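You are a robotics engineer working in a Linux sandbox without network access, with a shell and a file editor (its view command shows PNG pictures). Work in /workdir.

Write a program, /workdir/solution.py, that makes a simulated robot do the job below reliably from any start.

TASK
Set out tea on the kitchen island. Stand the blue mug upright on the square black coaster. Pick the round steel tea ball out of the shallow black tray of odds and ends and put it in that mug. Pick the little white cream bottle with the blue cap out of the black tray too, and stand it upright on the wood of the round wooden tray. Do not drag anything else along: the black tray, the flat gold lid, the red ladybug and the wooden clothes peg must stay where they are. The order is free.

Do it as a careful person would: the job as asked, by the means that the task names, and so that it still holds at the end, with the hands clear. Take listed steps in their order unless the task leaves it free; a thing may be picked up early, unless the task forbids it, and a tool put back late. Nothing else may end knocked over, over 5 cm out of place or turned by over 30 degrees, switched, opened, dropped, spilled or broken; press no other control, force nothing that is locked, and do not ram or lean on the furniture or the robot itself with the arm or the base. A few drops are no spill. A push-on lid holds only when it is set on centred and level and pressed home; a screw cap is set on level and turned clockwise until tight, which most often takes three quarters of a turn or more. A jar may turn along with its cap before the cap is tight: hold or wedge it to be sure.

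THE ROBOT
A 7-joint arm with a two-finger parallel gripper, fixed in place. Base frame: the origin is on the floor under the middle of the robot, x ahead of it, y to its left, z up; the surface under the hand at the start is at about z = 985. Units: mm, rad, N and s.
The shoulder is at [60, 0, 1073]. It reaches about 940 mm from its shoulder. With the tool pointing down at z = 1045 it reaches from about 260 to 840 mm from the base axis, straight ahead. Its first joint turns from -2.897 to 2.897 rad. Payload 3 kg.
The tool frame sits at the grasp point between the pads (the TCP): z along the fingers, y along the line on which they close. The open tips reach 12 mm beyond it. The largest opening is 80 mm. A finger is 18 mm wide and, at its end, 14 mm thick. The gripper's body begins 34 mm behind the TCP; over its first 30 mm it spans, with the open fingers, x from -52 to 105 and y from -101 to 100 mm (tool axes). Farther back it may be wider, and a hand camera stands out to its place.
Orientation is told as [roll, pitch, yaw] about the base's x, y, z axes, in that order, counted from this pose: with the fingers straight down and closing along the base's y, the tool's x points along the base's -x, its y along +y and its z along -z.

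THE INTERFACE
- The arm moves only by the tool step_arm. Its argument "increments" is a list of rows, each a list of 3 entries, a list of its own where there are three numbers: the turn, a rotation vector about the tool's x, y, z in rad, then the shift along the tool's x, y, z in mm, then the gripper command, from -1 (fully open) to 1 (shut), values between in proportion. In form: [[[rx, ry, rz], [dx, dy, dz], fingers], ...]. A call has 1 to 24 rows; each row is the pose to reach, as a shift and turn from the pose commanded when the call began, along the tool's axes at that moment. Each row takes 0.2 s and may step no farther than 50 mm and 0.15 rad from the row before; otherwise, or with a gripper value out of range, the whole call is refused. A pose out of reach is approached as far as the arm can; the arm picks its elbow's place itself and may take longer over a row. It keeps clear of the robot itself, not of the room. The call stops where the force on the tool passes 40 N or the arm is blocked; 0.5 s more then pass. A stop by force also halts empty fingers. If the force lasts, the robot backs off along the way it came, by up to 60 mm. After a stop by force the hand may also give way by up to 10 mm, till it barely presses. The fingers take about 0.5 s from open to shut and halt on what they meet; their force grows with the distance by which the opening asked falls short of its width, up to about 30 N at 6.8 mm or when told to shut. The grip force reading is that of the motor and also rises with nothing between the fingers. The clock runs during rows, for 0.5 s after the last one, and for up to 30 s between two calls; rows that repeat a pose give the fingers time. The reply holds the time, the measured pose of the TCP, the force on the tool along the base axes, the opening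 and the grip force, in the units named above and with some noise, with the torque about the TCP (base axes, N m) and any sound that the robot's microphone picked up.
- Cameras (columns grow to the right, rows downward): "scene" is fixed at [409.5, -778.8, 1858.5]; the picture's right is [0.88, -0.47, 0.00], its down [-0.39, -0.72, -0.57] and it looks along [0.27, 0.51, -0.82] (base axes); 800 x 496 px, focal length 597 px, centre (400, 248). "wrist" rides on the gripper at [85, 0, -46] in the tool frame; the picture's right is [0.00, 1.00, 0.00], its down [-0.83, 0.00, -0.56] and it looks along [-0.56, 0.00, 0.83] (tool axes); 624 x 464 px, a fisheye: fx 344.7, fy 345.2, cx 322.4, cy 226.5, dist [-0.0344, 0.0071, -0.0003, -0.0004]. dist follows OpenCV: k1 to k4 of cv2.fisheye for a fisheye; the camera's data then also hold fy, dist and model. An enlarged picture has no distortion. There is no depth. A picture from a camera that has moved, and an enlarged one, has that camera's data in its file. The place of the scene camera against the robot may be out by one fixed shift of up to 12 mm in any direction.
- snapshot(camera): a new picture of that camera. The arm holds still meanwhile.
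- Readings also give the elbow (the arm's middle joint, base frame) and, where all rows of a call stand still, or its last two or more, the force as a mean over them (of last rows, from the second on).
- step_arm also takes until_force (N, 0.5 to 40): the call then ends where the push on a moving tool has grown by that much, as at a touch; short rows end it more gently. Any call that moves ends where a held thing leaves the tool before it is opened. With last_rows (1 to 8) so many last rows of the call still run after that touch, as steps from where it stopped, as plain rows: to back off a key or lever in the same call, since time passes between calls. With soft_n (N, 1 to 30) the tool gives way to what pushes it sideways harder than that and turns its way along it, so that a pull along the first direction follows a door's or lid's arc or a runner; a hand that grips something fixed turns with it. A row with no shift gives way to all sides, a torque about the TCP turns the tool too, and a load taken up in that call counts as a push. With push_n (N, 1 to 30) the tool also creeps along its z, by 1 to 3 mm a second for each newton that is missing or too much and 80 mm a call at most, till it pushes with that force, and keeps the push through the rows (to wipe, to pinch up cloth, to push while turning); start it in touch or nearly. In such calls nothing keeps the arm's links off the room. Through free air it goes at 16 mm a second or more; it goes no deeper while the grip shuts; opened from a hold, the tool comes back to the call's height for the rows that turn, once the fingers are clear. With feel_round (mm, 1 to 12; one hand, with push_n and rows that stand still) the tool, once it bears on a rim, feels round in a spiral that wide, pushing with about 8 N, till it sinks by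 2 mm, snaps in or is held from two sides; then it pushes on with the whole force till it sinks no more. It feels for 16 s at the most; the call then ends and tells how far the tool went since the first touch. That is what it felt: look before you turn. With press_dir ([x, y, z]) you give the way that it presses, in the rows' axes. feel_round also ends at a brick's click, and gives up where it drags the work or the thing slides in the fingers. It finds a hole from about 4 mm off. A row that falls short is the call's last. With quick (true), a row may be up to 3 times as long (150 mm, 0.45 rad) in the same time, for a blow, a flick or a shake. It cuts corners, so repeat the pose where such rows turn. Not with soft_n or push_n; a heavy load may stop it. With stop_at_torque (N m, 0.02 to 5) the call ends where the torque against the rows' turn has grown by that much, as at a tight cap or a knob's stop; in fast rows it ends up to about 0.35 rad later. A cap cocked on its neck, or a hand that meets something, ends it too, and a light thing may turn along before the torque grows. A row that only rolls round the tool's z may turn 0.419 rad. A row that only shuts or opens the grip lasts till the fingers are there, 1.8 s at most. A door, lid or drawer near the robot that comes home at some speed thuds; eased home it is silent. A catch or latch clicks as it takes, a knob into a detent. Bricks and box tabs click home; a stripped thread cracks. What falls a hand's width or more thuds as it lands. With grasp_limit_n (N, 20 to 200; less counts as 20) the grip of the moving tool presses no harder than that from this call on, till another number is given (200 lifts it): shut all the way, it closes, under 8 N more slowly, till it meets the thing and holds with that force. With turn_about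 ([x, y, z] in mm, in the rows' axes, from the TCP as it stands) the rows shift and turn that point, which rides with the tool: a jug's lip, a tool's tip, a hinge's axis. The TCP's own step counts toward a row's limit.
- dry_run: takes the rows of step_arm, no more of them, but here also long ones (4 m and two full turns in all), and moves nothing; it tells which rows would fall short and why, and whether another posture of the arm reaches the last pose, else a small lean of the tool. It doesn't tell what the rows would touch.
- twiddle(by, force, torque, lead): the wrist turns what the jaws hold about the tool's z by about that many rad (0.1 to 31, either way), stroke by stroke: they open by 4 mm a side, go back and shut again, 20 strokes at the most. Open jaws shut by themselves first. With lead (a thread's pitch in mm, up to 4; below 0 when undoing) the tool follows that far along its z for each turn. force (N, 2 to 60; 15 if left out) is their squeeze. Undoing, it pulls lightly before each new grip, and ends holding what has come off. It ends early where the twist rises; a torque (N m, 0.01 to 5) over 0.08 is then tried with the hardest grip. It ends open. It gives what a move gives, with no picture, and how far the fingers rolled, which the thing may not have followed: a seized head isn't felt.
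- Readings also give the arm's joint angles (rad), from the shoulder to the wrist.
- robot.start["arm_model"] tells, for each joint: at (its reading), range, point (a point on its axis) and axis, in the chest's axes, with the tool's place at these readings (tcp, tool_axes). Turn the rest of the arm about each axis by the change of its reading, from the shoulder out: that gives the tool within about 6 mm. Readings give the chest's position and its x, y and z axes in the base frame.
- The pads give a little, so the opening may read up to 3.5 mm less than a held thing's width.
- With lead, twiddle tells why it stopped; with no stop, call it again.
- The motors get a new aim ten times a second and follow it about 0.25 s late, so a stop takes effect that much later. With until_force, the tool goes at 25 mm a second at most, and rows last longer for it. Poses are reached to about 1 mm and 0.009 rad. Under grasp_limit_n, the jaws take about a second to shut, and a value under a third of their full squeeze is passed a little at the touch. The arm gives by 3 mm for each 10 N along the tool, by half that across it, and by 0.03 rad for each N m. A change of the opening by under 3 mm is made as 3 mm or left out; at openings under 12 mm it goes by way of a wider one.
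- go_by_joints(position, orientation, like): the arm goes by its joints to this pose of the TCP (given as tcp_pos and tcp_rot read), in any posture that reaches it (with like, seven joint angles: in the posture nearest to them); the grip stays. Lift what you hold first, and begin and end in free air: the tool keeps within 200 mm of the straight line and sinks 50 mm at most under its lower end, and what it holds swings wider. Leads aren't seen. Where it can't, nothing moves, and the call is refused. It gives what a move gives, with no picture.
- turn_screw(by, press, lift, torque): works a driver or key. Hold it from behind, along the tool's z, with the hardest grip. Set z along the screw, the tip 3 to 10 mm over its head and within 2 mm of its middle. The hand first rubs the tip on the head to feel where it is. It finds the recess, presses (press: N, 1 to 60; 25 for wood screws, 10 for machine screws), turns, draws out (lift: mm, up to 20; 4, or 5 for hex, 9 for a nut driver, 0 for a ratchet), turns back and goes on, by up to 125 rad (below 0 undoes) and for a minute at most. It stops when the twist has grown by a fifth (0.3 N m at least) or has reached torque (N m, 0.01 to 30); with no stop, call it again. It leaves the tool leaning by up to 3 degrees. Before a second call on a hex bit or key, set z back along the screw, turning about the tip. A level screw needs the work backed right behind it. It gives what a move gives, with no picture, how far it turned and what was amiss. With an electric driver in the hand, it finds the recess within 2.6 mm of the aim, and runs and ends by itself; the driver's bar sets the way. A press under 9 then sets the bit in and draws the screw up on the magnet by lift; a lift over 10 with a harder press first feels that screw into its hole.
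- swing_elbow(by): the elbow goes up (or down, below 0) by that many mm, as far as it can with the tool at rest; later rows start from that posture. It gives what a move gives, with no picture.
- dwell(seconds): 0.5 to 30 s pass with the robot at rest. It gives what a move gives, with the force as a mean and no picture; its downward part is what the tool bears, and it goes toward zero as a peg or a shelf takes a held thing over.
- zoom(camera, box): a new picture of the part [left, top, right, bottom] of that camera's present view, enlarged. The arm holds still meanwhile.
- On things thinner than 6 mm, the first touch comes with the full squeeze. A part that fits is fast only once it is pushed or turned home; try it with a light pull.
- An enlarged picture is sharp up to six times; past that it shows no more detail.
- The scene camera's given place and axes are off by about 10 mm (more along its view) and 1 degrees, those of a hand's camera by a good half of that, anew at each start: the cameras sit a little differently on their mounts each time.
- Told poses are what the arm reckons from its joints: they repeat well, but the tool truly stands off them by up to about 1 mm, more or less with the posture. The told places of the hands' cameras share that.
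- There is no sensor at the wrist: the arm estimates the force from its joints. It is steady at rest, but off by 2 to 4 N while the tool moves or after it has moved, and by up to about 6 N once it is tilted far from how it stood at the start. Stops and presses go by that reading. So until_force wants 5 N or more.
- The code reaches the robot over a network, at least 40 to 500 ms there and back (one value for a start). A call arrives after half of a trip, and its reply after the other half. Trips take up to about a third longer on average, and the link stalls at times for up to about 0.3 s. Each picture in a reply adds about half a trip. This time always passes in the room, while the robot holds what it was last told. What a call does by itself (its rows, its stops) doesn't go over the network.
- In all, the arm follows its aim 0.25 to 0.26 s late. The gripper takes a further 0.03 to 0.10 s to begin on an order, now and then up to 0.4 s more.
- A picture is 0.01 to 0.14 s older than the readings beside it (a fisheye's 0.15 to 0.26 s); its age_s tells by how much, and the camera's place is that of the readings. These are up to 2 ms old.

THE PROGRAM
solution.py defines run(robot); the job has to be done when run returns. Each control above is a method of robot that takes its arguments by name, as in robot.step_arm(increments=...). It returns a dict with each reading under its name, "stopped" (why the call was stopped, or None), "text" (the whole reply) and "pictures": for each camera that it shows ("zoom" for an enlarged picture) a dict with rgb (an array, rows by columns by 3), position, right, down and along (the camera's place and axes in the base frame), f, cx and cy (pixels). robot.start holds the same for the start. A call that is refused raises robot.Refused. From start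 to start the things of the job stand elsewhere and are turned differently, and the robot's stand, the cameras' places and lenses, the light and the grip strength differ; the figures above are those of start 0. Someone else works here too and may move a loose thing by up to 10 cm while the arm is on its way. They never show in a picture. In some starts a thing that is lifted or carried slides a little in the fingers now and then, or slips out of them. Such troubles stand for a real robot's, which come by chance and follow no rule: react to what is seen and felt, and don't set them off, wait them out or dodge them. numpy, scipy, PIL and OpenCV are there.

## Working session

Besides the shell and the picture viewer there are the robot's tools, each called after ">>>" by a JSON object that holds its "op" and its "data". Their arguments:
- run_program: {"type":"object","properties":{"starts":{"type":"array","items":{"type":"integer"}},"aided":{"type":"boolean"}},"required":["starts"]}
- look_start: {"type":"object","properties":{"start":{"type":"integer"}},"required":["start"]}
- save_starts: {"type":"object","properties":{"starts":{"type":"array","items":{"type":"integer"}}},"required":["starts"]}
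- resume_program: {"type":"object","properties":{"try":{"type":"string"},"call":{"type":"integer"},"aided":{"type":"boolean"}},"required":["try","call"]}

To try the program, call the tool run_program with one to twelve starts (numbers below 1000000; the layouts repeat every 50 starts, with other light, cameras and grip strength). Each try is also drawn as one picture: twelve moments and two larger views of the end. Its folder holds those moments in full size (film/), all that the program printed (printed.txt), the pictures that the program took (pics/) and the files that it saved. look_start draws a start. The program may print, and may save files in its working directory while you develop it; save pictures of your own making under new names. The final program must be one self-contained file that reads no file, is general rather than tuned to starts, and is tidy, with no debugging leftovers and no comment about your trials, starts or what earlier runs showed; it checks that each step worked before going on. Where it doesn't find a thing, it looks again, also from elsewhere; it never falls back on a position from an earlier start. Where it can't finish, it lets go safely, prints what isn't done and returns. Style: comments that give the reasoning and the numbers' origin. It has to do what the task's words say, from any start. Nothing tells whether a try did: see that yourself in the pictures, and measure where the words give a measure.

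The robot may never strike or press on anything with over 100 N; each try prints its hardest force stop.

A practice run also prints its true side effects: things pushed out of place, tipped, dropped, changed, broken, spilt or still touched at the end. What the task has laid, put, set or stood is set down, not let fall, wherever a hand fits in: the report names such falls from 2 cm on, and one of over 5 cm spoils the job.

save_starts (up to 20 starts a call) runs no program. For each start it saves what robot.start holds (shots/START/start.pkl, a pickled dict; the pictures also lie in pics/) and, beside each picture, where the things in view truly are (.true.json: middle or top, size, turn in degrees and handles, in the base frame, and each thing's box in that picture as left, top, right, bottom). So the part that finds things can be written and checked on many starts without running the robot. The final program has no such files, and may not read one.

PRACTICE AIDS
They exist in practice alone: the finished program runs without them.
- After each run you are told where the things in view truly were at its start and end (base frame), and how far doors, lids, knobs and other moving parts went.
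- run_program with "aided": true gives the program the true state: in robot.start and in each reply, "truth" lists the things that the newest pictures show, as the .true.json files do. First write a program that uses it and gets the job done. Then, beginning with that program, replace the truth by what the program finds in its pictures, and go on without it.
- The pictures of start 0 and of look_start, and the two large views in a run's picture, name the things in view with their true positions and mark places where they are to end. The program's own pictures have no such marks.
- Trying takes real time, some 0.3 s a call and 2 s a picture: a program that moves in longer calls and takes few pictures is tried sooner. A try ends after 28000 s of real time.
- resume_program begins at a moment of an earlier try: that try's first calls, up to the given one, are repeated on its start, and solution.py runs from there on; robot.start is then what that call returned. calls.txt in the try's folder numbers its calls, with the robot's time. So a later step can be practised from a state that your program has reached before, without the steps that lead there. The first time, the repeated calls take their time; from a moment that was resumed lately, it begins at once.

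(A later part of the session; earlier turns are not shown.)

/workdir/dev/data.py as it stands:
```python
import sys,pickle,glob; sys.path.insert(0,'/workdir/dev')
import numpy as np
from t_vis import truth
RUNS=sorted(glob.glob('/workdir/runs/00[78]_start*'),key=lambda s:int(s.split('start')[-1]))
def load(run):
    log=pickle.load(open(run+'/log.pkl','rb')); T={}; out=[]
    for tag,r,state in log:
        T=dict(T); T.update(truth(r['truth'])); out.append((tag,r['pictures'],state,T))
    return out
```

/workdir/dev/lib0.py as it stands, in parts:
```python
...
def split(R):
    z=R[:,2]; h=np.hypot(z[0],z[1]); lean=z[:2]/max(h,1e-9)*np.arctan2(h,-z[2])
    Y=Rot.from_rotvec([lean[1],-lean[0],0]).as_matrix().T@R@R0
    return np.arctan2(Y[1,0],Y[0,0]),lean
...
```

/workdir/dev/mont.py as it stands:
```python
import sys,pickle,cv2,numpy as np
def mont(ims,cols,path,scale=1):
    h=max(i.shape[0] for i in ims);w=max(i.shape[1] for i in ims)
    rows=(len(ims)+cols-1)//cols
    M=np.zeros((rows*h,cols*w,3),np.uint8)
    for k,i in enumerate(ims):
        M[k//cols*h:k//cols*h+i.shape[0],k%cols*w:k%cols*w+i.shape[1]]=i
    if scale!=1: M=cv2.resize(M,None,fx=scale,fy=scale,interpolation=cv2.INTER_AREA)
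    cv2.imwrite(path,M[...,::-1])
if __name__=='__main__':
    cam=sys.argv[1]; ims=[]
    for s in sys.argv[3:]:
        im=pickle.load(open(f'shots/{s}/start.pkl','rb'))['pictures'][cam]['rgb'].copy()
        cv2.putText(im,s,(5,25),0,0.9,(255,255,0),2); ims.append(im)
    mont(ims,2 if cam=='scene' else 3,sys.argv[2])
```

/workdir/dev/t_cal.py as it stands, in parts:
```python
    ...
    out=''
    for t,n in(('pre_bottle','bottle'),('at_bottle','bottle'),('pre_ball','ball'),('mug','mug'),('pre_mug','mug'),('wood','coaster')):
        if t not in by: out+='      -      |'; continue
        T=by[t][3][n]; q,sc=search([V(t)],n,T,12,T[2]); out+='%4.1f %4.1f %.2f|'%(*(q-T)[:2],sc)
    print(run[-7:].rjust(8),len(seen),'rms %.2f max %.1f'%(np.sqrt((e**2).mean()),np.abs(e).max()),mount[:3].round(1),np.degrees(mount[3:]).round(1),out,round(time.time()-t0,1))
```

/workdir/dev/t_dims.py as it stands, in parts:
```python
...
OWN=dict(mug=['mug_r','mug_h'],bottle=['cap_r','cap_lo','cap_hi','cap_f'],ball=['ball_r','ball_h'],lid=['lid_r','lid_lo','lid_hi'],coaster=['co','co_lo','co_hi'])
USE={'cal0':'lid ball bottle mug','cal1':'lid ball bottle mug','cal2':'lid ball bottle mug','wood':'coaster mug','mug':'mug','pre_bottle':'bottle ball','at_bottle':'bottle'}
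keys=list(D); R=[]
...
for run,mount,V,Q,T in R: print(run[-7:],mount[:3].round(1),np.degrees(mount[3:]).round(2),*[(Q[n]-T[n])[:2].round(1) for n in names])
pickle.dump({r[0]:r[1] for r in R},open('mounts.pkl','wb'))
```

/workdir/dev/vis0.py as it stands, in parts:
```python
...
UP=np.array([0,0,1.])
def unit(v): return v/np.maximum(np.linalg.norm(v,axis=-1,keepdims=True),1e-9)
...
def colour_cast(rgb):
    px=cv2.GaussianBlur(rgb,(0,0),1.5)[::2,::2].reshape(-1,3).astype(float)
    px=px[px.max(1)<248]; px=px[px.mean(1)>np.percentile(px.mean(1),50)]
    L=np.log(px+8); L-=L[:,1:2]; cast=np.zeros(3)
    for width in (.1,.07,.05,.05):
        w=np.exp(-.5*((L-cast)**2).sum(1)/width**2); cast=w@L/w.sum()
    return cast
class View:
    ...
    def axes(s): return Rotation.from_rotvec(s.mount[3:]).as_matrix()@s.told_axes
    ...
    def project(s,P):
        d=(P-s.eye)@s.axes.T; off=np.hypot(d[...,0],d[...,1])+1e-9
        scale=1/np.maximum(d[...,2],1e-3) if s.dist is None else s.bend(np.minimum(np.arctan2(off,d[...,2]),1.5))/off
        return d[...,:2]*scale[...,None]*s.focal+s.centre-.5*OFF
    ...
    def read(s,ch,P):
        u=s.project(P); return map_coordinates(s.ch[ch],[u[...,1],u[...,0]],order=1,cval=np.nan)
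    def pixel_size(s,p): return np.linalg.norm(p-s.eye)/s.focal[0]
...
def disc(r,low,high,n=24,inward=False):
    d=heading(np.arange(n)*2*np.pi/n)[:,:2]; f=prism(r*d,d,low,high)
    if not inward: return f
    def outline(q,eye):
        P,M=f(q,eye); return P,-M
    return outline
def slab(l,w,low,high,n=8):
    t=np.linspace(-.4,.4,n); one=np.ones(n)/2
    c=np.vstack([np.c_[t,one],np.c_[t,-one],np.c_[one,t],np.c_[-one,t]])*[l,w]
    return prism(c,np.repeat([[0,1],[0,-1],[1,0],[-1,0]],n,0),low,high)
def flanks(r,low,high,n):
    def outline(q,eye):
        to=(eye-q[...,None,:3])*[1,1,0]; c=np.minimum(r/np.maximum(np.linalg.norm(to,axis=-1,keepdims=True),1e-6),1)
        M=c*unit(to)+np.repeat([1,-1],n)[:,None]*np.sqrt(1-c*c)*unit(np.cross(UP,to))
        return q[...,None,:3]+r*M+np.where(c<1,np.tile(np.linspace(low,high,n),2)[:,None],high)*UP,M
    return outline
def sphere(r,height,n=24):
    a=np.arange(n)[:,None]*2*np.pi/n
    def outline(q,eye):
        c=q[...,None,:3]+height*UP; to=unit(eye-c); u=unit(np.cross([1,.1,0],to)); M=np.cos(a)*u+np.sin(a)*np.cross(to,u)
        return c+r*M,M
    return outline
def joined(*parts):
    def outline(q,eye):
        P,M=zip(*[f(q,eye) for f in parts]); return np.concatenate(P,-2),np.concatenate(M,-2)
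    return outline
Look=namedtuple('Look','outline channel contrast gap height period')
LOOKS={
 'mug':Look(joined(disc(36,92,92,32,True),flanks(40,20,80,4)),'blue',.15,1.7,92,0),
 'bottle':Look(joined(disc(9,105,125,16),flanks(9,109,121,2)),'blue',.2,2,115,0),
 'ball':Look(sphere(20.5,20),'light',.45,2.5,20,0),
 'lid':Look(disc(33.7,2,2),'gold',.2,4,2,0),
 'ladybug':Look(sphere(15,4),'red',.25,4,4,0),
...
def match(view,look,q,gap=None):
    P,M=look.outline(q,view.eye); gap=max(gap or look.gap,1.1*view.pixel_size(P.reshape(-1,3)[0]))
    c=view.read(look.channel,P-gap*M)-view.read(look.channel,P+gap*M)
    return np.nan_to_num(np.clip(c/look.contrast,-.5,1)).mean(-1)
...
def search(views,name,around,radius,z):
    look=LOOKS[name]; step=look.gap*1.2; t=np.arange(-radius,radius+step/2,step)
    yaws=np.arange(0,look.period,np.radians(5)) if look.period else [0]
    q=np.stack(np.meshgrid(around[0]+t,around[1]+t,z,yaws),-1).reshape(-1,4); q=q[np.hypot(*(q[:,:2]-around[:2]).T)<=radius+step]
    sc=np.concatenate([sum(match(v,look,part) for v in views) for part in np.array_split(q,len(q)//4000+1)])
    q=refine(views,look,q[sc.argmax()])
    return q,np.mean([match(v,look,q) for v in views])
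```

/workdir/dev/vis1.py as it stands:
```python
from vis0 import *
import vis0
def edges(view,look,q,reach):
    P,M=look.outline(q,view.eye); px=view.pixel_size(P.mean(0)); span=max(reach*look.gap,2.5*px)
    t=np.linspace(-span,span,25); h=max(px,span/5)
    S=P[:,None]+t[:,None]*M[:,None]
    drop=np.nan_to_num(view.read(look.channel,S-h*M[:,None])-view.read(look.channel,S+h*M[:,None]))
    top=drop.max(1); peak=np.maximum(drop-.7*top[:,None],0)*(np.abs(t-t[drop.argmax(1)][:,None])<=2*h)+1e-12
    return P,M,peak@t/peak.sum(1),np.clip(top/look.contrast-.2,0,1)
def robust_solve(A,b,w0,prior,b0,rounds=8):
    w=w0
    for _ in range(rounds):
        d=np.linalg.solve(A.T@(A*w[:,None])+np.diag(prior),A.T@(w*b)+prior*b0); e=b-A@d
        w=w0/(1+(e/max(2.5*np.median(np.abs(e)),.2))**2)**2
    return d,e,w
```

```bash
cd /workdir/dev; cat > t_cal2.py <<'E'
from data import *
from vis1 import *
import time
LOOKS.update({'mug':Look(disc(36.7,93,93,32,True),'blue',.15,1.7,92,0),
     'bottle':Look(joined(disc(8.5,107.7,126.2,16),flanks(8.5,111,122,3)),'blue',.2,2,115,0),
     'ball':Look(disc(21.7,21.7,21.7),'light',.45,1.5,20,0),
     'lid':Look(disc(34.8,3.8,5,32),'gold',.2,4,2,0),
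     'coaster':Look(slab(90,90,3.5,7.7),'dark',.5,3,4,np.pi/2)})
def calibrate(views,Q,mount,names):
    Q={n:Q[n].copy() for n in names}; N=6+2*len(names)
    for radius in (35,10,4):
        A,b,w=[],[],[]; cnt=0
        for k,n in enumerate(names):
            for v in views:
                q,sc=search([v],n,Q[n],radius,Q[n][2])
                if sc<.65: continue
                P,M,off,ww=edges(v,LOOKS[n],q,1); a=np.zeros((len(P),N)); cnt+=1
                a[:,:3]=-M@v.axes.T; a[:,3:6]=np.cross(P-v.eye,M)@v.axes.T; a[:,6+2*k:8+2*k]=M[:,:2]
                A.append(a); b.append(off+M@(q-Q[n])[:3]); w.append(ww)
        prior=np.r_[(1/np.array([4,4,9,.006,.006,.006]))**2*PR,[1e-4]*(N-6)]
        d,e,w=robust_solve(np.vstack(A),np.concatenate(b),np.concatenate(w),prior,np.r_[-mount,np.zeros(N-6)])
        mount+=d[:6]
        for n,y in zip(names,d[6:].reshape(-1,2)): Q[n][:2]+=y
    return Q,e,cnt
PR=float(sys.argv[3]); MT=pickle.load(open('mounts.pkl','rb')); E=[]
for run in RUNS:
    L=load(run); mount=np.zeros(6); by={}
    for e in L: by.setdefault(e[0],e)
    cast=np.median([colour_cast(by[t][1]['wrist']['rgb']) for t in('cal0','cal1','cal2')],0)
    V=lambda t:View(by[t][1]['wrist'],cast,mount)
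    t0=time.time()
    th,e,cnt=calibrate([V(t) for t in sys.argv[1].split(',')],by['cal0'][3],mount,sys.argv[2].split(','))
    out=''
    for t,n in(('pre_bottle','bottle'),('at_bottle','bottle'),('pre_ball','ball'),('mug','mug'),('pre_mug','mug'),('wood','coaster')):
        T=by[t][3][n] if t in by else None
        if T is None: out+='      -      |'; continue
        q,sc=search([V(t)],n,T,12,T[2]); out+='%4.1f %4.1f %.2f|'%(*(q-T)[:2],sc); E.append(np.hypot(*(q-T)[:2]))
    m=mount-MT[run]
    print(run[-7:].rjust(8),cnt,'%.2f'%np.median(np.abs(e)),m[:3].round(1),np.degrees(m[3:]).round(1),out)
print(np.median(E),np.percentile(E,90))
E
python t_cal2.py cal0,cal1,cal2 lid,ball,bottle,mug 1;python t_cal2.py cal0,cal1,cal2 lid,ball,bottle 1 | tail -1;  python t_cal2.py cal0,cal1,cal2 lid,bottle 1 | tail -1; python t_cal2.py cal0,cal1,cal2 lid,ball,bottle,mug .1 | tail -1
```

```text
 _start0 12 0.25 [-0.1  0.1  0.5] [-0. -0.  0.]  0.5 -0.9 1.00|-0.1 -0.1 0.61|-0.1  0.3 0.90| 1.5 -0.2 1.00| 1.4 -1.2 1.00|-0.9  0.2 1.00|
 _start1 10 0.25 [-1.3 -1.3 -0.3] [ 0.3 -0.3  0.3] -0.2 -0.7 1.00|-0.8 -0.9 1.00|-0.9 -0.8 0.69|-1.7 -0.9 1.00|-3.1 -2.0 1.00| 0.9 -0.0 0.98|
 _start2 12 0.26 [-0.4 -1.   0.2] [ 0.2 -0.1  0.2] -0.9 -1.1 1.00|-1.1 -1.1 0.77|-1.4 -0.2 0.72|-0.7 -0.2 1.00|-0.6 -1.6 0.86|-0.4  0.6 0.98|
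 _start3 10 0.19 [ 0.7  0.6 -0.3] [-0.1  0.1  0.3] -0.6  2.2 1.00|-0.8  2.6 0.68|-0.0  1.8 0.79|-0.1  0.4 1.00|-0.9  0.4 1.00|-0.3  1.4 0.96|
 _start4 11 0.23 [-0.8 -0.  -0.3] [-0.  -0.2  0.1] -0.2 -0.4 1.00|-0.2 -0.6 0.57|-0.1 -0.3 0.81|-0.1  0.5 1.00|-0.1  0.9 1.00|-0.4 -0.0 0.97|
 _start5 9 0.27 [-0.5  1.8  0.3] [-0.4 -0.1 -0.1]  1.3  0.2 1.00| 1.4  1.1 1.00| 1.8  1.5 0.80|-0.0  1.6 1.00|-0.6  5.3 0.95| 0.2 -0.1 0.96|
 _start6 10 0.23 [ 0.9 -0.3  0.7] [-0.   0.3 -0.4] -0.9 -0.3 1.00|-1.3 -0.9 1.00|-0.4 -0.7 0.82| 0.1  0.4 1.00| 0.6 -0.5 0.94|-0.7 -1.2 1.00|
 _start8 11 0.18 [ 0.5 -0.8 -0.3] [ 0.2  0.2 -0.2] -0.1  0.4 1.00| 1.7 -0.4 0.59| 1.4 -0.7 0.76| 1.3 -1.4 1.00| 0.1 -1.6 1.00| 0.9 -0.3 1.00|
 _start9 10 0.19 [ 1.1 -1.2 -1.1] [ 0.2  0.3 -0.4] -1.4 -0.5 1.00|-1.7 -0.4 0.74|-0.8 -0.9 0.75|-0.5 -0.5 0.99|-1.0 -3.7 0.83|-1.2 -1.2 1.00|
 start10 12 0.22 [-0.5 -1.   0.2] [ 0.2 -0.  -0.2]  0.7 -0.6 1.00| 1.0  0.3 0.66|-0.1  0.8 0.82| 0.6 -0.9 1.00| 0.5 -1.0 0.97| 1.0  1.0 1.00|
 start11 11 0.26 [ 0.6 -0.7  0.3] [0.2 0.1 0.3] -0.1  0.5 1.00|-1.4  1.2 1.00| 0.0  1.6 0.73| 0.6  0.2 1.00| 0.6  0.6 0.98| 1.3  0.0 1.00|
 start12 11 0.26 [-2.2  0.9  1.3] [-0.3 -0.5  0.4]  0.2 -1.2 1.00|-1.4 -1.2 1.00| 1.1 -5.5 0.54| 0.5 -1.2 1.00|-0.8 -1.4 1.00|-0.1  0.6 1.00|
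 start13 11 0.25 [-0.  -0.4  0.6] [ 0.1 -0.1  0.1] -0.8 -0.6 1.00|-1.8 -1.2 1.00|-0.6 -0.0 0.90|-0.4  0.6 1.00|-0.2  0.8 1.00|-1.0  0.5 1.00|
 start14 9 0.21 [-0.9 -0.1 -0.1] [-0.  -0.2  0.1]  0.8 -1.7 1.00| 0.6 -1.5 1.00| 1.5 -1.2 0.79|-0.4 -0.4 1.00|-1.8  0.1 1.00| 0.5 -0.8 0.99|
1.1864715060564524 1.9096723297037586
1.2176138197693558 2.185706502027775
1.2611489730546936 2.1563316801517085
1.169077314763627 2.0162373483498572
```

```bash
cd /workdir/dev; python - <<'E'
import pickle
for s in range(20):
    st=pickle.load(open(f'/workdir/shots/{s}/start.pkl','rb'))
    print(s,st['tcp_pos'],st['tcp_rot'],st.get('chest position'),[round(st['pictures']['wrist'][k],1) for k in('f','cx','cy')],st['pictures']['wrist']['rgb'].shape,st['pictures']['scene']['position'])
print([k for k in st])
import numpy as np
from plan0 import *
for s in range(0,20,3):
    st=pickle.load(open(f'/workdir/shots/{s}/start.pkl','rb')); p=st['pictures']['wrist']
    R=axes(np.r_[st['tcp_pos'],st['tcp_rot']]); print(((np.array(p['position'])-st['tcp_pos'])@R).round(1),(np.array(p['along'])@R).round(3))
E
cat > t_busy.py <<'E'
from data import *
from vis1 import *
from mont import mont
ims=[]
for run in [RUNS[i] for i in (0,2,3,5,7,11)]:
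    L=load(run)
    for tag,pics,state,T in [e for e in L if e[0]=='cal1']+[e for e in L if e[0]=='pre_ball'][-1:]:
        pic=pics['wrist']; v=View(pic,np.zeros(3),np.zeros(6)); p=T['ball'][:3]+20*UP
        g=np.sqrt(cv2.GaussianBlur(pic['rgb'].astype(np.float32),(0,0),1))
        mag=np.sqrt((cv2.Sobel(g,-1,1,0)**2+cv2.Sobel(g,-1,0,1)**2).mean(2))/8
        busy=np.clip(np.log(mag+.03)-np.log(.04),0,2.5)*100
        c=v.project(p); h=60/v.pixel_size(p); M=np.array([[h/130,0,c[0]-h],[0,h/130,c[1]-h]])
        for im in (pic['rgb'],np.dstack([busy]*3).astype(np.uint8)): ims.append(cv2.warpAffine(im,M,(260,260),flags=cv2.INTER_CUBIC|cv2.WARP_INVERSE_MAP))
mont(ims,8,'m1.png')
E
python t_busy.py
```

```text
0 [372.9, -360.1, 1340.1] [0.002, 0.002, 0.0] [-0.0, -0.0, 1073.1] [344.7, 322.4, 226.5] (464, 624, 3) [ 409.5 -778.8 1858.5]
1 [342.3, 373.9, 1304.5] [0.0, 0.0, 0.0] [-0.2, -0.0, 1073.1] [344.7, 322.4, 226.5] (464, 624, 3) [1211.9 -378.4 2042.8]
2 [17.4, 508.1, 1319.2] [0.0, 0.0, 0.0] [-0.1, -0.1, 1073.2] [344.7, 322.4, 226.5] (464, 624, 3) [1065.4   72.8 1831.6]
3 [317.4, 285.2, 1398.0] [0.0, -0.002, -0.002] [-0.1, 0.0, 1073.0] [344.7, 322.4, 226.5] (464, 624, 3) [ 665.4   92.  1686.2]
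4 [357.0, 146.5, 1343.0] [-0.001, 0.0, 0.0] [-0.0, -0.1, 1072.9] [344.7, 322.4, 226.5] (464, 624, 3) [ 529.6 -291.9 1872.6]
5 [-90.1, 434.1, 1268.2] [0.0, 0.0, 0.0] [0.2, 0.2, 1073.0] [344.7, 322.4, 226.5] (464, 624, 3) [ 678.8  421.4 1906. ]
6 [357.3, 255.8, 1289.2] [0.0, 0.0, 0.0] [-0.0, 0.0, 1073.0] [344.7, 322.4, 226.5] (464, 624, 3) [-221.6  894.8 1925.4]
7 [540.7, -88.1, 1349.8] [0.0, 0.0, 0.0] [0.1, 0.1, 1073.0] [344.7, 322.4, 226.5] (464, 624, 3) [ 158.  -447.7 1886.5]
8 [32.9, 384.2, 1301.9] [0.002, -0.002, -0.002] [-0.2, -0.1, 1073.1] [344.7, 322.4, 226.5] (464, 624, 3) [1104.9  287.7 1721.6]
9 [304.3, 322.6, 1370.7] [0.0, 0.0, -0.002] [-0.0, 0.0, 1073.0] [344.7, 322.4, 226.5] (464, 624, 3) [ 798.4  125.4 1813.1]
10 [372.9, 187.8, 1360.8] [0.0, -0.002, -0.002] [0.1, -0.1, 1073.1] [344.7, 322.4, 226.5] (464, 624, 3) [ 849.3  187.2 1786.6]
11 [460.6, 152.4, 1298.9] [-0.002, 0.0, -0.003] [-0.2, -0.2, 1072.9] [344.7, 322.4, 226.5] (464, 624, 3) [ 485.5 1069.7 1759.4]
12 [480.0, -70.1, 1397.8] [0.0, 0.0, 0.002] [0.0, 0.1, 1073.0] [344.7, 322.4, 226.5] (464, 624, 3) [ 379.7 -672.2 1735.1]
13 [118.0, 543.9, 1309.8] [0.0, 0.0, 0.0] [0.1, 0.1, 1072.9] [344.7, 322.4, 226.5] (464, 624, 3) [ 808.7 -141.  1798.2]
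14 [198.7, 361.8, 1368.8] [-0.002, 0.0, 0.0] [-0.1, -0.0, 1073.0] [344.7, 322.4, 226.5] (464, 624, 3) [ 295.6 1202.2 1651.3]
15 [187.4, 393.7, 1313.9] [0.0, 0.0, -0.002] [0.0, 0.0, 1072.9] [344.7, 322.4, 226.5] (464, 624, 3) [ 902.   495.8 1664.9]
16 [202.6, 447.2, 1314.5] [0.0, 0.0, -0.002] [0.1, -0.1, 1073.0] [344.7, 322.4, 226.5] (464, 624, 3) [ 460.2 1003.9 1704.2]
17 [437.8, -209.6, 1366.8] [0.0, 0.0, 0.0] [-0.1, 0.0, 1072.9] [344.7, 322.4, 226.5] (464, 624, 3) [ 850.3 -493.8 1759.3]
18 [527.2, -32.6, 1359.7] [0.0, 0.0, 0.0] [-0.0, 0.1, 1073.3] [344.7, 322.4, 226.5] (464, 624, 3) [ 480.8  816.1 1844.7]
19 [464.4, -167.5, 1326.6] [0.0, 0.0, 0.0] [0.0, 0.1, 1073.0] [344.7, 322.4, 226.5] (464, 624, 3) [1107.2 -635.7 1608.4]
['stopped', 'text', 'time_s', 'tcp_pos', 'tcp_rot', 'ft_force', 'wrist_torque', 'gripper_width', 'finger_force', 'joint angles', 'elbow', 'chest position', 'chest axes', 'pictures', 'arm_model']
[ 84.1  -0.5 -46.5] [-0.563 -0.002  0.826]
[ 85.5   0.3 -48. ] [-0.561  0.001  0.828]
[ 86.   -0.2 -48. ] [-0.561  0.     0.828]
[ 86.7  -0.1 -48.2] [-0.562 -0.001  0.827]
[ 86.3  -0.4 -48.3] [-0.561  0.001  0.828]
[ 86.3  -0.5 -48. ] [-0.562 -0.001  0.827]
[ 85.9  -1.  -48. ] [-0.562 -0.001  0.827]
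```

View /workdir/dev/m1.png

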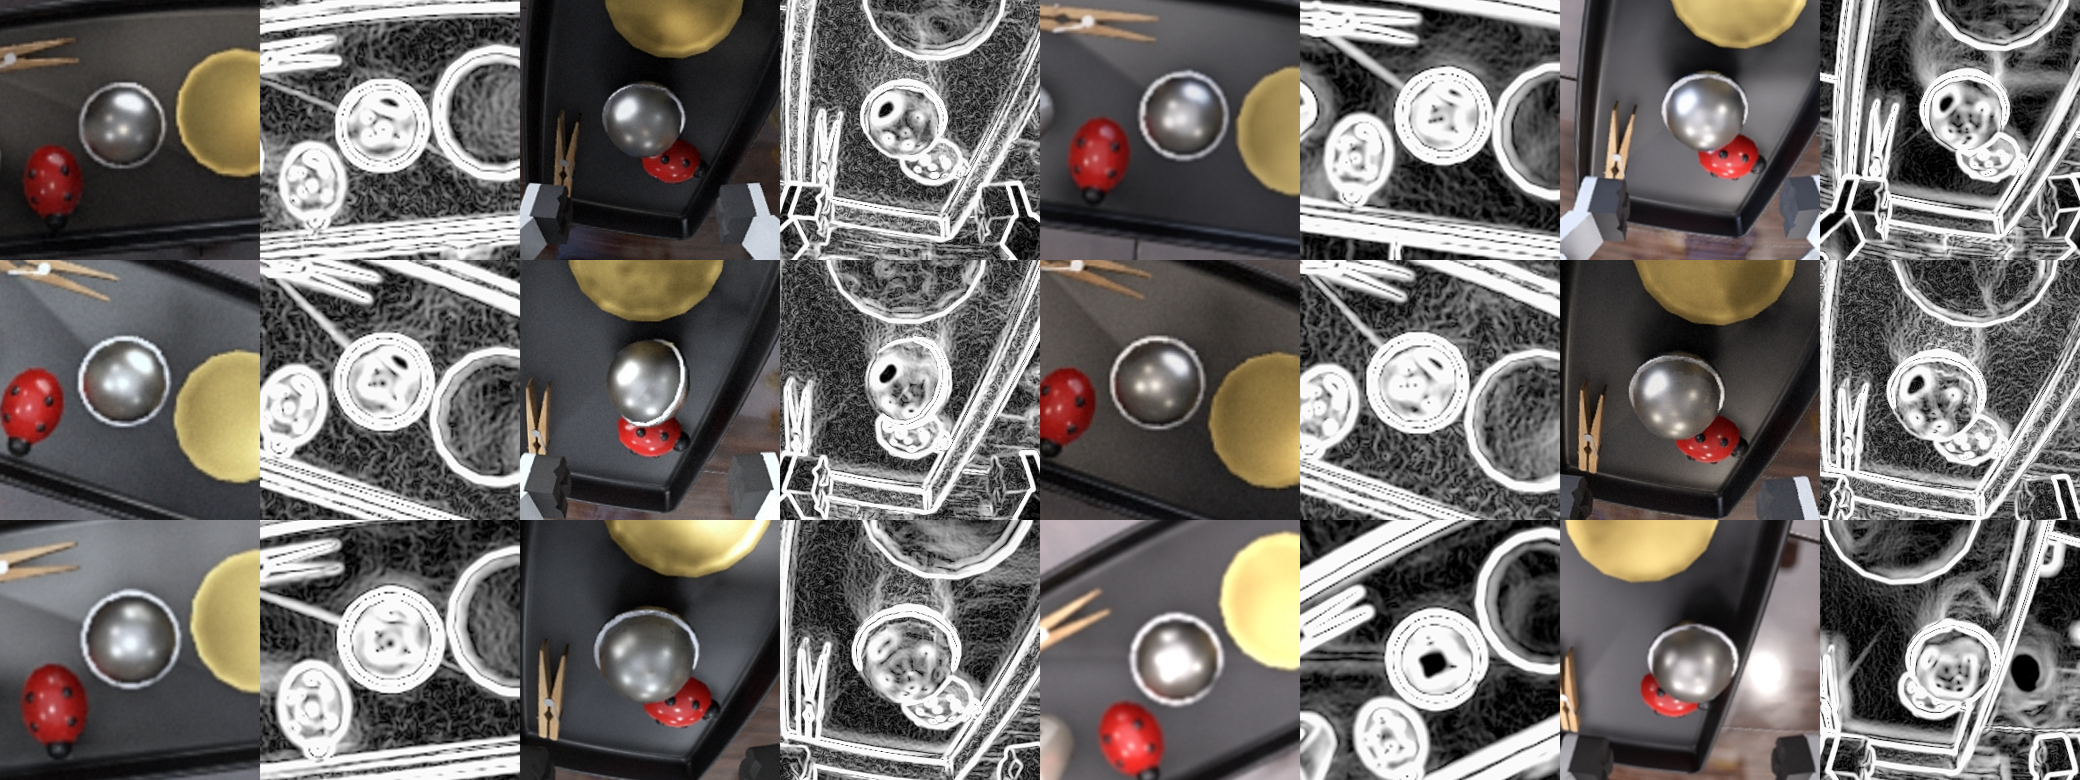

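```bash
cd /workdir/dev; cat > t_ball.py <<'E'
from data import *
from vis1 import *
MT=pickle.load(open('mounts.pkl','rb')); 
def steel(v,cast,lo=.1,k=1):
    g=np.sqrt(cv2.GaussianBlur(v.pic['rgb'].astype(np.float32),(0,0),1))
    mag=np.sqrt((cv2.Sobel(g,-1,1,0)**2+cv2.Sobel(g,-1,0,1)**2).mean(2))/8
    rgb=np.log(cv2.GaussianBlur(v.pic['rgb'].astype(np.float32),(0,0),1)+8)-cast
    grey=np.clip((.45-np.ptp(rgb,axis=2))/.2,0,1)
    busy=np.clip(np.log(mag/lo+1e-6),0,1.2)/1.2
    return cv2.GaussianBlur(busy*grey,(0,0),k)
VS=[]
for run in RUNS:
    L=load(run); cast=np.median([colour_cast(e[1]['wrist']['rgb']) for e in L[1:4]],0)
    for tag,pics,state,T in L:
        if tag in('cal0','cal1','cal2','pre_ball') : VS.append((run[-7:],tag,View(pics['wrist'],cast,MT[run]),cast,T['ball']))
for lo,r,gap in((.1,22,3),(.06,22,3),(.15,22,3),(.1,22,4),(.1,21.5,2.5)):
    LOOKS['ball']=Look(sphere(r,21,32),'steel',.6,gap,21,0); R=[]
    for run,tag,v,cast,T in VS:
        v.ch['steel']=steel(v,cast,lo)
        q,sc=search([v],'ball',T,10,T[2])
        t=np.arange(-130,131,2.5); G=np.stack(np.meshgrid(T[0]+t,T[1]+t,T[2],0),-1).reshape(-1,4); G=G[np.hypot(*(G-T)[:,:2].T)>14]
        R.append((np.hypot(*(q-T)[:2]),sc,match(v,LOOKS['ball'],G).max(),tag=='pre_ball'))
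    R=np.array(R)
    for m in (0,1):
        r_=R[R[:,3]==m]; print(lo,r,gap,m,'err',np.percentile(r_[:,0],[50,90,100]).round(1),'score',np.percentile(r_[:,1],[0,10,50]).round(2),'false',np.percentile(r_[:,2],[50,90,100]).round(2),(r_[:,1]-r_[:,2]).min().round(2))
E
python t_ball.py
cat > t_tray.py <<'E'
from data import *
from vis1 import *
MT=pickle.load(open('mounts.pkl','rb')); VS=[]
for run in RUNS:
    L=load(run); cast=np.median([colour_cast(e[1]['wrist']['rgb']) for e in L[1:4]],0)
    VS.append((run[-7:],[View(e[1]['wrist'],cast,MT[run]) for e in L[1:4]],L[1][3]))
for l,w,lo,hi,c,gap in((220,130,12,25,.4,4),(220,130,22,25,.4,3),(220,130,0,25,.4,3),(218,128,22,25,.3,2.5)):
    LOOKS['tray']=Look(slab(l,w,lo,hi,10),'dark',c,gap,25,np.pi); out=[]
    for run,V,T in VS:
        T=T['tray']; q,sc=search(V,'tray',T,30,985); out.append((*(q-T)[:2],np.degrees((q-T)[3]+np.pi/2)%180-90,sc))
    print(l,w,lo,hi,c,gap); print(np.round(out,1).T)
E
python t_tray.py
```

```text
0.1 22 3 0 err [1.3 2.5 3.6] score [0.61 0.69 0.8 ] false [0.53 0.59 0.6 ] 0.0
0.1 22 3 1 err [ 1.8  3.1 10.9] score [0.22 0.61 0.72] false [0.49 0.55 0.7 ] -0.47
0.06 22 3 0 err [1.7 2.7 3.3] score [0.42 0.53 0.62] false [0.54 0.59 0.67] -0.26
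0.06 22 3 1 err [ 2.4  3.7 15.7] score [0.29 0.44 0.68] false [0.54 0.6  0.66] -0.37
0.15 22 3 0 err [1.1 1.8 4.2] score [0.61 0.81 0.91] false [0.51 0.57 0.6 ] 0.01
0.15 22 3 1 err [ 1.8  3.1 10.7] score [0.2  0.63 0.75] false [0.46 0.52 0.67] -0.47
0.1 22 4 0 err [1.2 2.4 3.6] score [0.62 0.73 0.83] false [0.58 0.63 0.66] 0.05
0.1 22 4 1 err [ 1.9  3.3 10.4] score [0.18 0.57 0.77] false [0.52 0.58 0.74] -0.56
0.1 21.5 2.5 0 err [2.  3.3 3.8] score [0.49 0.53 0.61] false [0.5  0.56 0.58] -0.08
0.1 21.5 2.5 1 err [ 1.6  2.5 10. ] score [0.32 0.61 0.72] false [0.46 0.53 0.69] -0.38
220 130 12 25 0.4 4
[[ 4.2  3.  -0.8  0.2  3.3  1.1  0.1  0.4 -0.8  1.   2.8  3.3  0.2  0.3]
 [-0.5  2.6  4.5  4.8  2.4  4.   4.4  3.5  4.   5.5  2.5  3.4  5.5 -6.7]
 [ 0.1  0.2  0.   0.1  0.2  0.1  0.   0.5  0.1 -0.  -0.  -0.  -0.  -0. ]
 [ 0.8  0.8  0.8  0.8  0.8  0.8  0.7  0.8  0.8  0.8  0.8  0.8  0.7  0.8]]
220 130 22 25 0.4 3
[[ 4.2  3.4 -0.7  0.3  3.3  1.4 -0.1  0.3 -0.9  0.9  3.2  3.2  0.2  0.4]
 [-0.4  2.8  4.3  4.9  2.3  4.5  4.2  3.5  4.1  5.7  2.8  3.4  5.5 -6.7]
 [ 0.   0.1  0.   0.   0.1  0.1  0.   0.5  0.1  0.  -0.   0.  -0.  -0. ]
 [ 0.7  0.6  0.7  0.6  0.7  0.5  0.6  0.7  0.7  0.7  0.7  0.6  0.6  0.6]]
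220 130 0 25 0.4 3
[[ 4.2  3.5  0.   0.3  3.4  1.2 -4.6  0.3 -0.9  0.9  1.4  3.3  0.2  0.7]
 [-0.5  2.8  4.9  4.7  2.4  4.4 -0.4  3.6  4.2  5.8  2.5  3.5  5.5 -6.3]
 [ 0.   0.2  0.1  0.2  0.1  0.1 -0.1  0.5  0.1 -0.   0.2  0.   0.  -0.2]
 [ 0.8  0.7  0.7  0.8  0.8  0.7  0.8  0.7  0.7  0.7  0.8  0.7  0.7  0.7]]
218 128 22 25 0.3 2.5
[[ 2.5  2.3 -0.2  0.3  2.2  1.3 -0.1  0.5 -0.6  0.9  2.2  2.2  0.3  0.3]
 [-0.4  1.7  3.7  3.5  1.3  3.   2.8  1.9  2.4  4.3  1.9  2.3  4.  -5.3]
 [ 0.1  0.1 -0.   0.1  0.1  0.1  0.   0.6  0.1  0.   0.   0.   0.  -0. ]
 [ 0.7  0.7  0.6  0.7  0.7  0.7  0.7  0.8  0.8  0.8  0.7  0.8  0.7  0.7]]
```

```bash
cd /workdir/dev; sed -i 's/^for l,w,lo,hi,c,gap in.*/for l,w,lo,hi,c,gap in((216,120,22,25,.3,3),(212,120,22,25,.3,3),(220,120,22,25,.3,3),(220,122,12,25,.3,3)):/' t_tray.py; python t_tray.py
cat > t_ball2.py <<'E'
from data import *
from vis1 import *
MT=pickle.load(open('mounts.pkl','rb')); 
def prep(v,cast):
    g=np.sqrt(cv2.GaussianBlur(v.pic['rgb'].astype(np.float32),(0,0),1))
    gx,gy=cv2.Sobel(g,-1,1,0)/8,cv2.Sobel(g,-1,0,1)/8
    xx,yy,xy=[cv2.GaussianBlur(a.mean(2),(0,0),1.2) for a in(gx*gx,gy*gy,gx*gy)]
    s=xx+yy+K**2
    v.ch['c2']=(xx-yy)/s; v.ch['s2']=2*xy/s
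    rgb=np.log(cv2.GaussianBlur(v.pic['rgb'].astype(np.float32),(0,0),1)+8)-cast
    v.ch['grey']=np.clip((.5-np.ptp(rgb,axis=2))/.2,0,1)
def ring(v,q,r):
    P,M=sphere(r,20.5,32)(q,v.eye); d=unit(v.project(P+M)-v.project(P))
    return np.nan_to_num(v.read('c2',P)*(d[...,0]**2-d[...,1]**2)+v.read('s2',P)*2*d[...,0]*d[...,1]).mean(-1)
def score(v,q):
    P,M=sphere(12,20.5,8)(q,v.eye)
    return ring(v,q,R0)*np.nan_to_num(v.read('grey',P)).mean(-1)
VS=[]
for run in RUNS:
    L=load(run); cast=np.median([colour_cast(e[1]['wrist']['rgb']) for e in L[1:4]],0)
    for tag,pics,state,T in L:
        if tag in('cal0','cal1','cal2','pre_ball') : VS.append((run[-7:],tag,View(pics['wrist'],cast,MT[run]),cast,T['ball']))
def grid(T,r,s):
    t=np.arange(-r,r+.01,s); return np.stack(np.meshgrid(T[0]+t,T[1]+t,T[2],0),-1).reshape(-1,4)
for K,R0 in((.15,20.5),(.3,20.5),(.08,20.5),(.15,20),(.15,21)):
    R=[]
    for run,tag,v,cast,T in VS:
        prep(v,cast); G=grid(T,8,.4); sc=score(v,G); q=G[sc.argmax()]
        G=grid(T,120,2); G=G[np.hypot(*(G-T)[:,:2].T)>14]
        R.append((np.hypot(*(q-T)[:2]),sc.max(),score(v,G).max(),tag=='pre_ball'))
    R=np.array(R)
    for m in (0,1):
        r_=R[R[:,3]==m]; print(K,R0,m,'err',np.percentile(r_[:,0],[50,90,100]).round(1),'score',np.percentile(r_[:,1],[0,10,50]).round(2),'false',np.percentile(r_[:,2],[50,90,100]).round(2),(r_[:,1]-r_[:,2]).min().round(2))
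E
python t_ball2.py
```

```text
216 120 22 25 0.3 3
[[-0.5  0.6  1.   1.3  1.1  1.8  1.9  2.1  0.9  2.9  1.1  1.2  2.2  2. ]
 [-2.1 -1.6 -0.   0.5 -2.   0.7 -0.7 -1.1 -0.6  0.9 -1.8 -1.3  0.6 -2.1]
 [-0.   0.5  0.3  0.3 -0.2 -0.2 -0.   0.6  0.   0.1  0.1  0.1  0.  -0.3]
 [ 0.7  0.8  0.6  0.7  0.8  0.7  0.6  0.8  0.7  0.8  0.6  0.7  0.7  0.6]]
212 120 22 25 0.3 3
[[-1.6 -0.4  0.5  0.8 -0.5  1.4  0.6  0.9 -0.1  1.6 -0.6 -0.7  0.9  1.1]
 [-1.  -2.1 -1.1 -0.9 -2.1 -0.7 -1.9 -2.4 -1.8 -0.5 -1.9 -1.4 -0.7 -0.6]
 [-0.1  0.3  0.1  0.4 -0.1 -0.1  0.   0.7  0.2  0.1  0.2  0.1 -0.   0.2]
 [ 0.7  0.7  0.6  0.6  0.7  0.7  0.6  0.8  0.7  0.8  0.5  0.7  0.7  0.6]]
220 120 22 25 0.3 3
[[ 1.   3.3 -0.9  3.5  3.2  3.7 -1.8  3.6  2.4  4.2 -1.6  3.2  3.7  3.6]
 [-3.6 -2.  -1.8  1.7 -2.1  2.  -3.3  0.3  0.9  2.4 -1.2 -1.3  2.1 -3.4]
 [-0.1  0.2 -0.2  0.1 -0.1 -0.4 -0.5  0.5  0.1  0.1 -0.6  0.1  0.  -0.1]
 [ 0.7  0.7  0.6  0.5  0.7  0.6  0.7  0.7  0.6  0.7  0.7  0.6  0.6  0.6]]
220 122 12 25 0.3 3
[[ 1.5  3.4  0.2  2.8  3.3  3.7 -2.   2.9  1.7  3.6  3.3  3.2  3.   3.2]
 [-2.8 -0.9  0.3  2.6 -1.4  2.  -2.8  1.   1.6  3.  -0.7 -0.3  2.7 -3.9]
 [-0.   0.2  0.1  0.2  0.1  0.1 -0.2  0.6  0.1  0.1  0.1 -0.1  0.  -0.1]
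 [ 0.7  0.6  0.7  0.6  0.7  0.6  0.7  0.7  0.7  0.7  0.6  0.7  0.6  0.6]]
0.15 20.5 0 err [1.7 2.9 3.2] score [0.62 0.76 0.84] false [0.45 0.55 0.64] 0.18
0.15 20.5 1 err [ 1.3  2.7 10.5] score [0.51 0.71 0.77] false [0.39 0.45 0.7 ] -0.19
0.3 20.5 0 err [1.7 2.5 3.2] score [0.56 0.67 0.78] false [0.39 0.46 0.54] 0.19
0.3 20.5 1 err [ 1.4  3.1 10.5] score [0.41 0.61 0.68] false [0.32 0.38 0.62] -0.21
0.08 20.5 0 err [1.8 3.2 3.7] score [0.65 0.79 0.86] false [0.5  0.66 0.73] 0.11
0.08 20.5 1 err [ 1.1  2.5 10.2] score [0.57 0.75 0.8 ] false [0.46 0.5  0.73] -0.16
0.15 20 0 err [1.7 3.2 3.4] score [0.68 0.79 0.84] false [0.47 0.57 0.65] 0.17
0.15 20 1 err [1.3 2.7 9.3] score [0.51 0.76 0.81] false [0.39 0.46 0.75] -0.24
0.15 21 0 err [1.4 2.4 2.9] score [0.54 0.71 0.82] false [0.44 0.56 0.62] 0.16
0.15 21 1 err [ 1.6  4.4 10.5] score [0.55 0.64 0.68] false [0.4  0.45 0.64] -0.09
```

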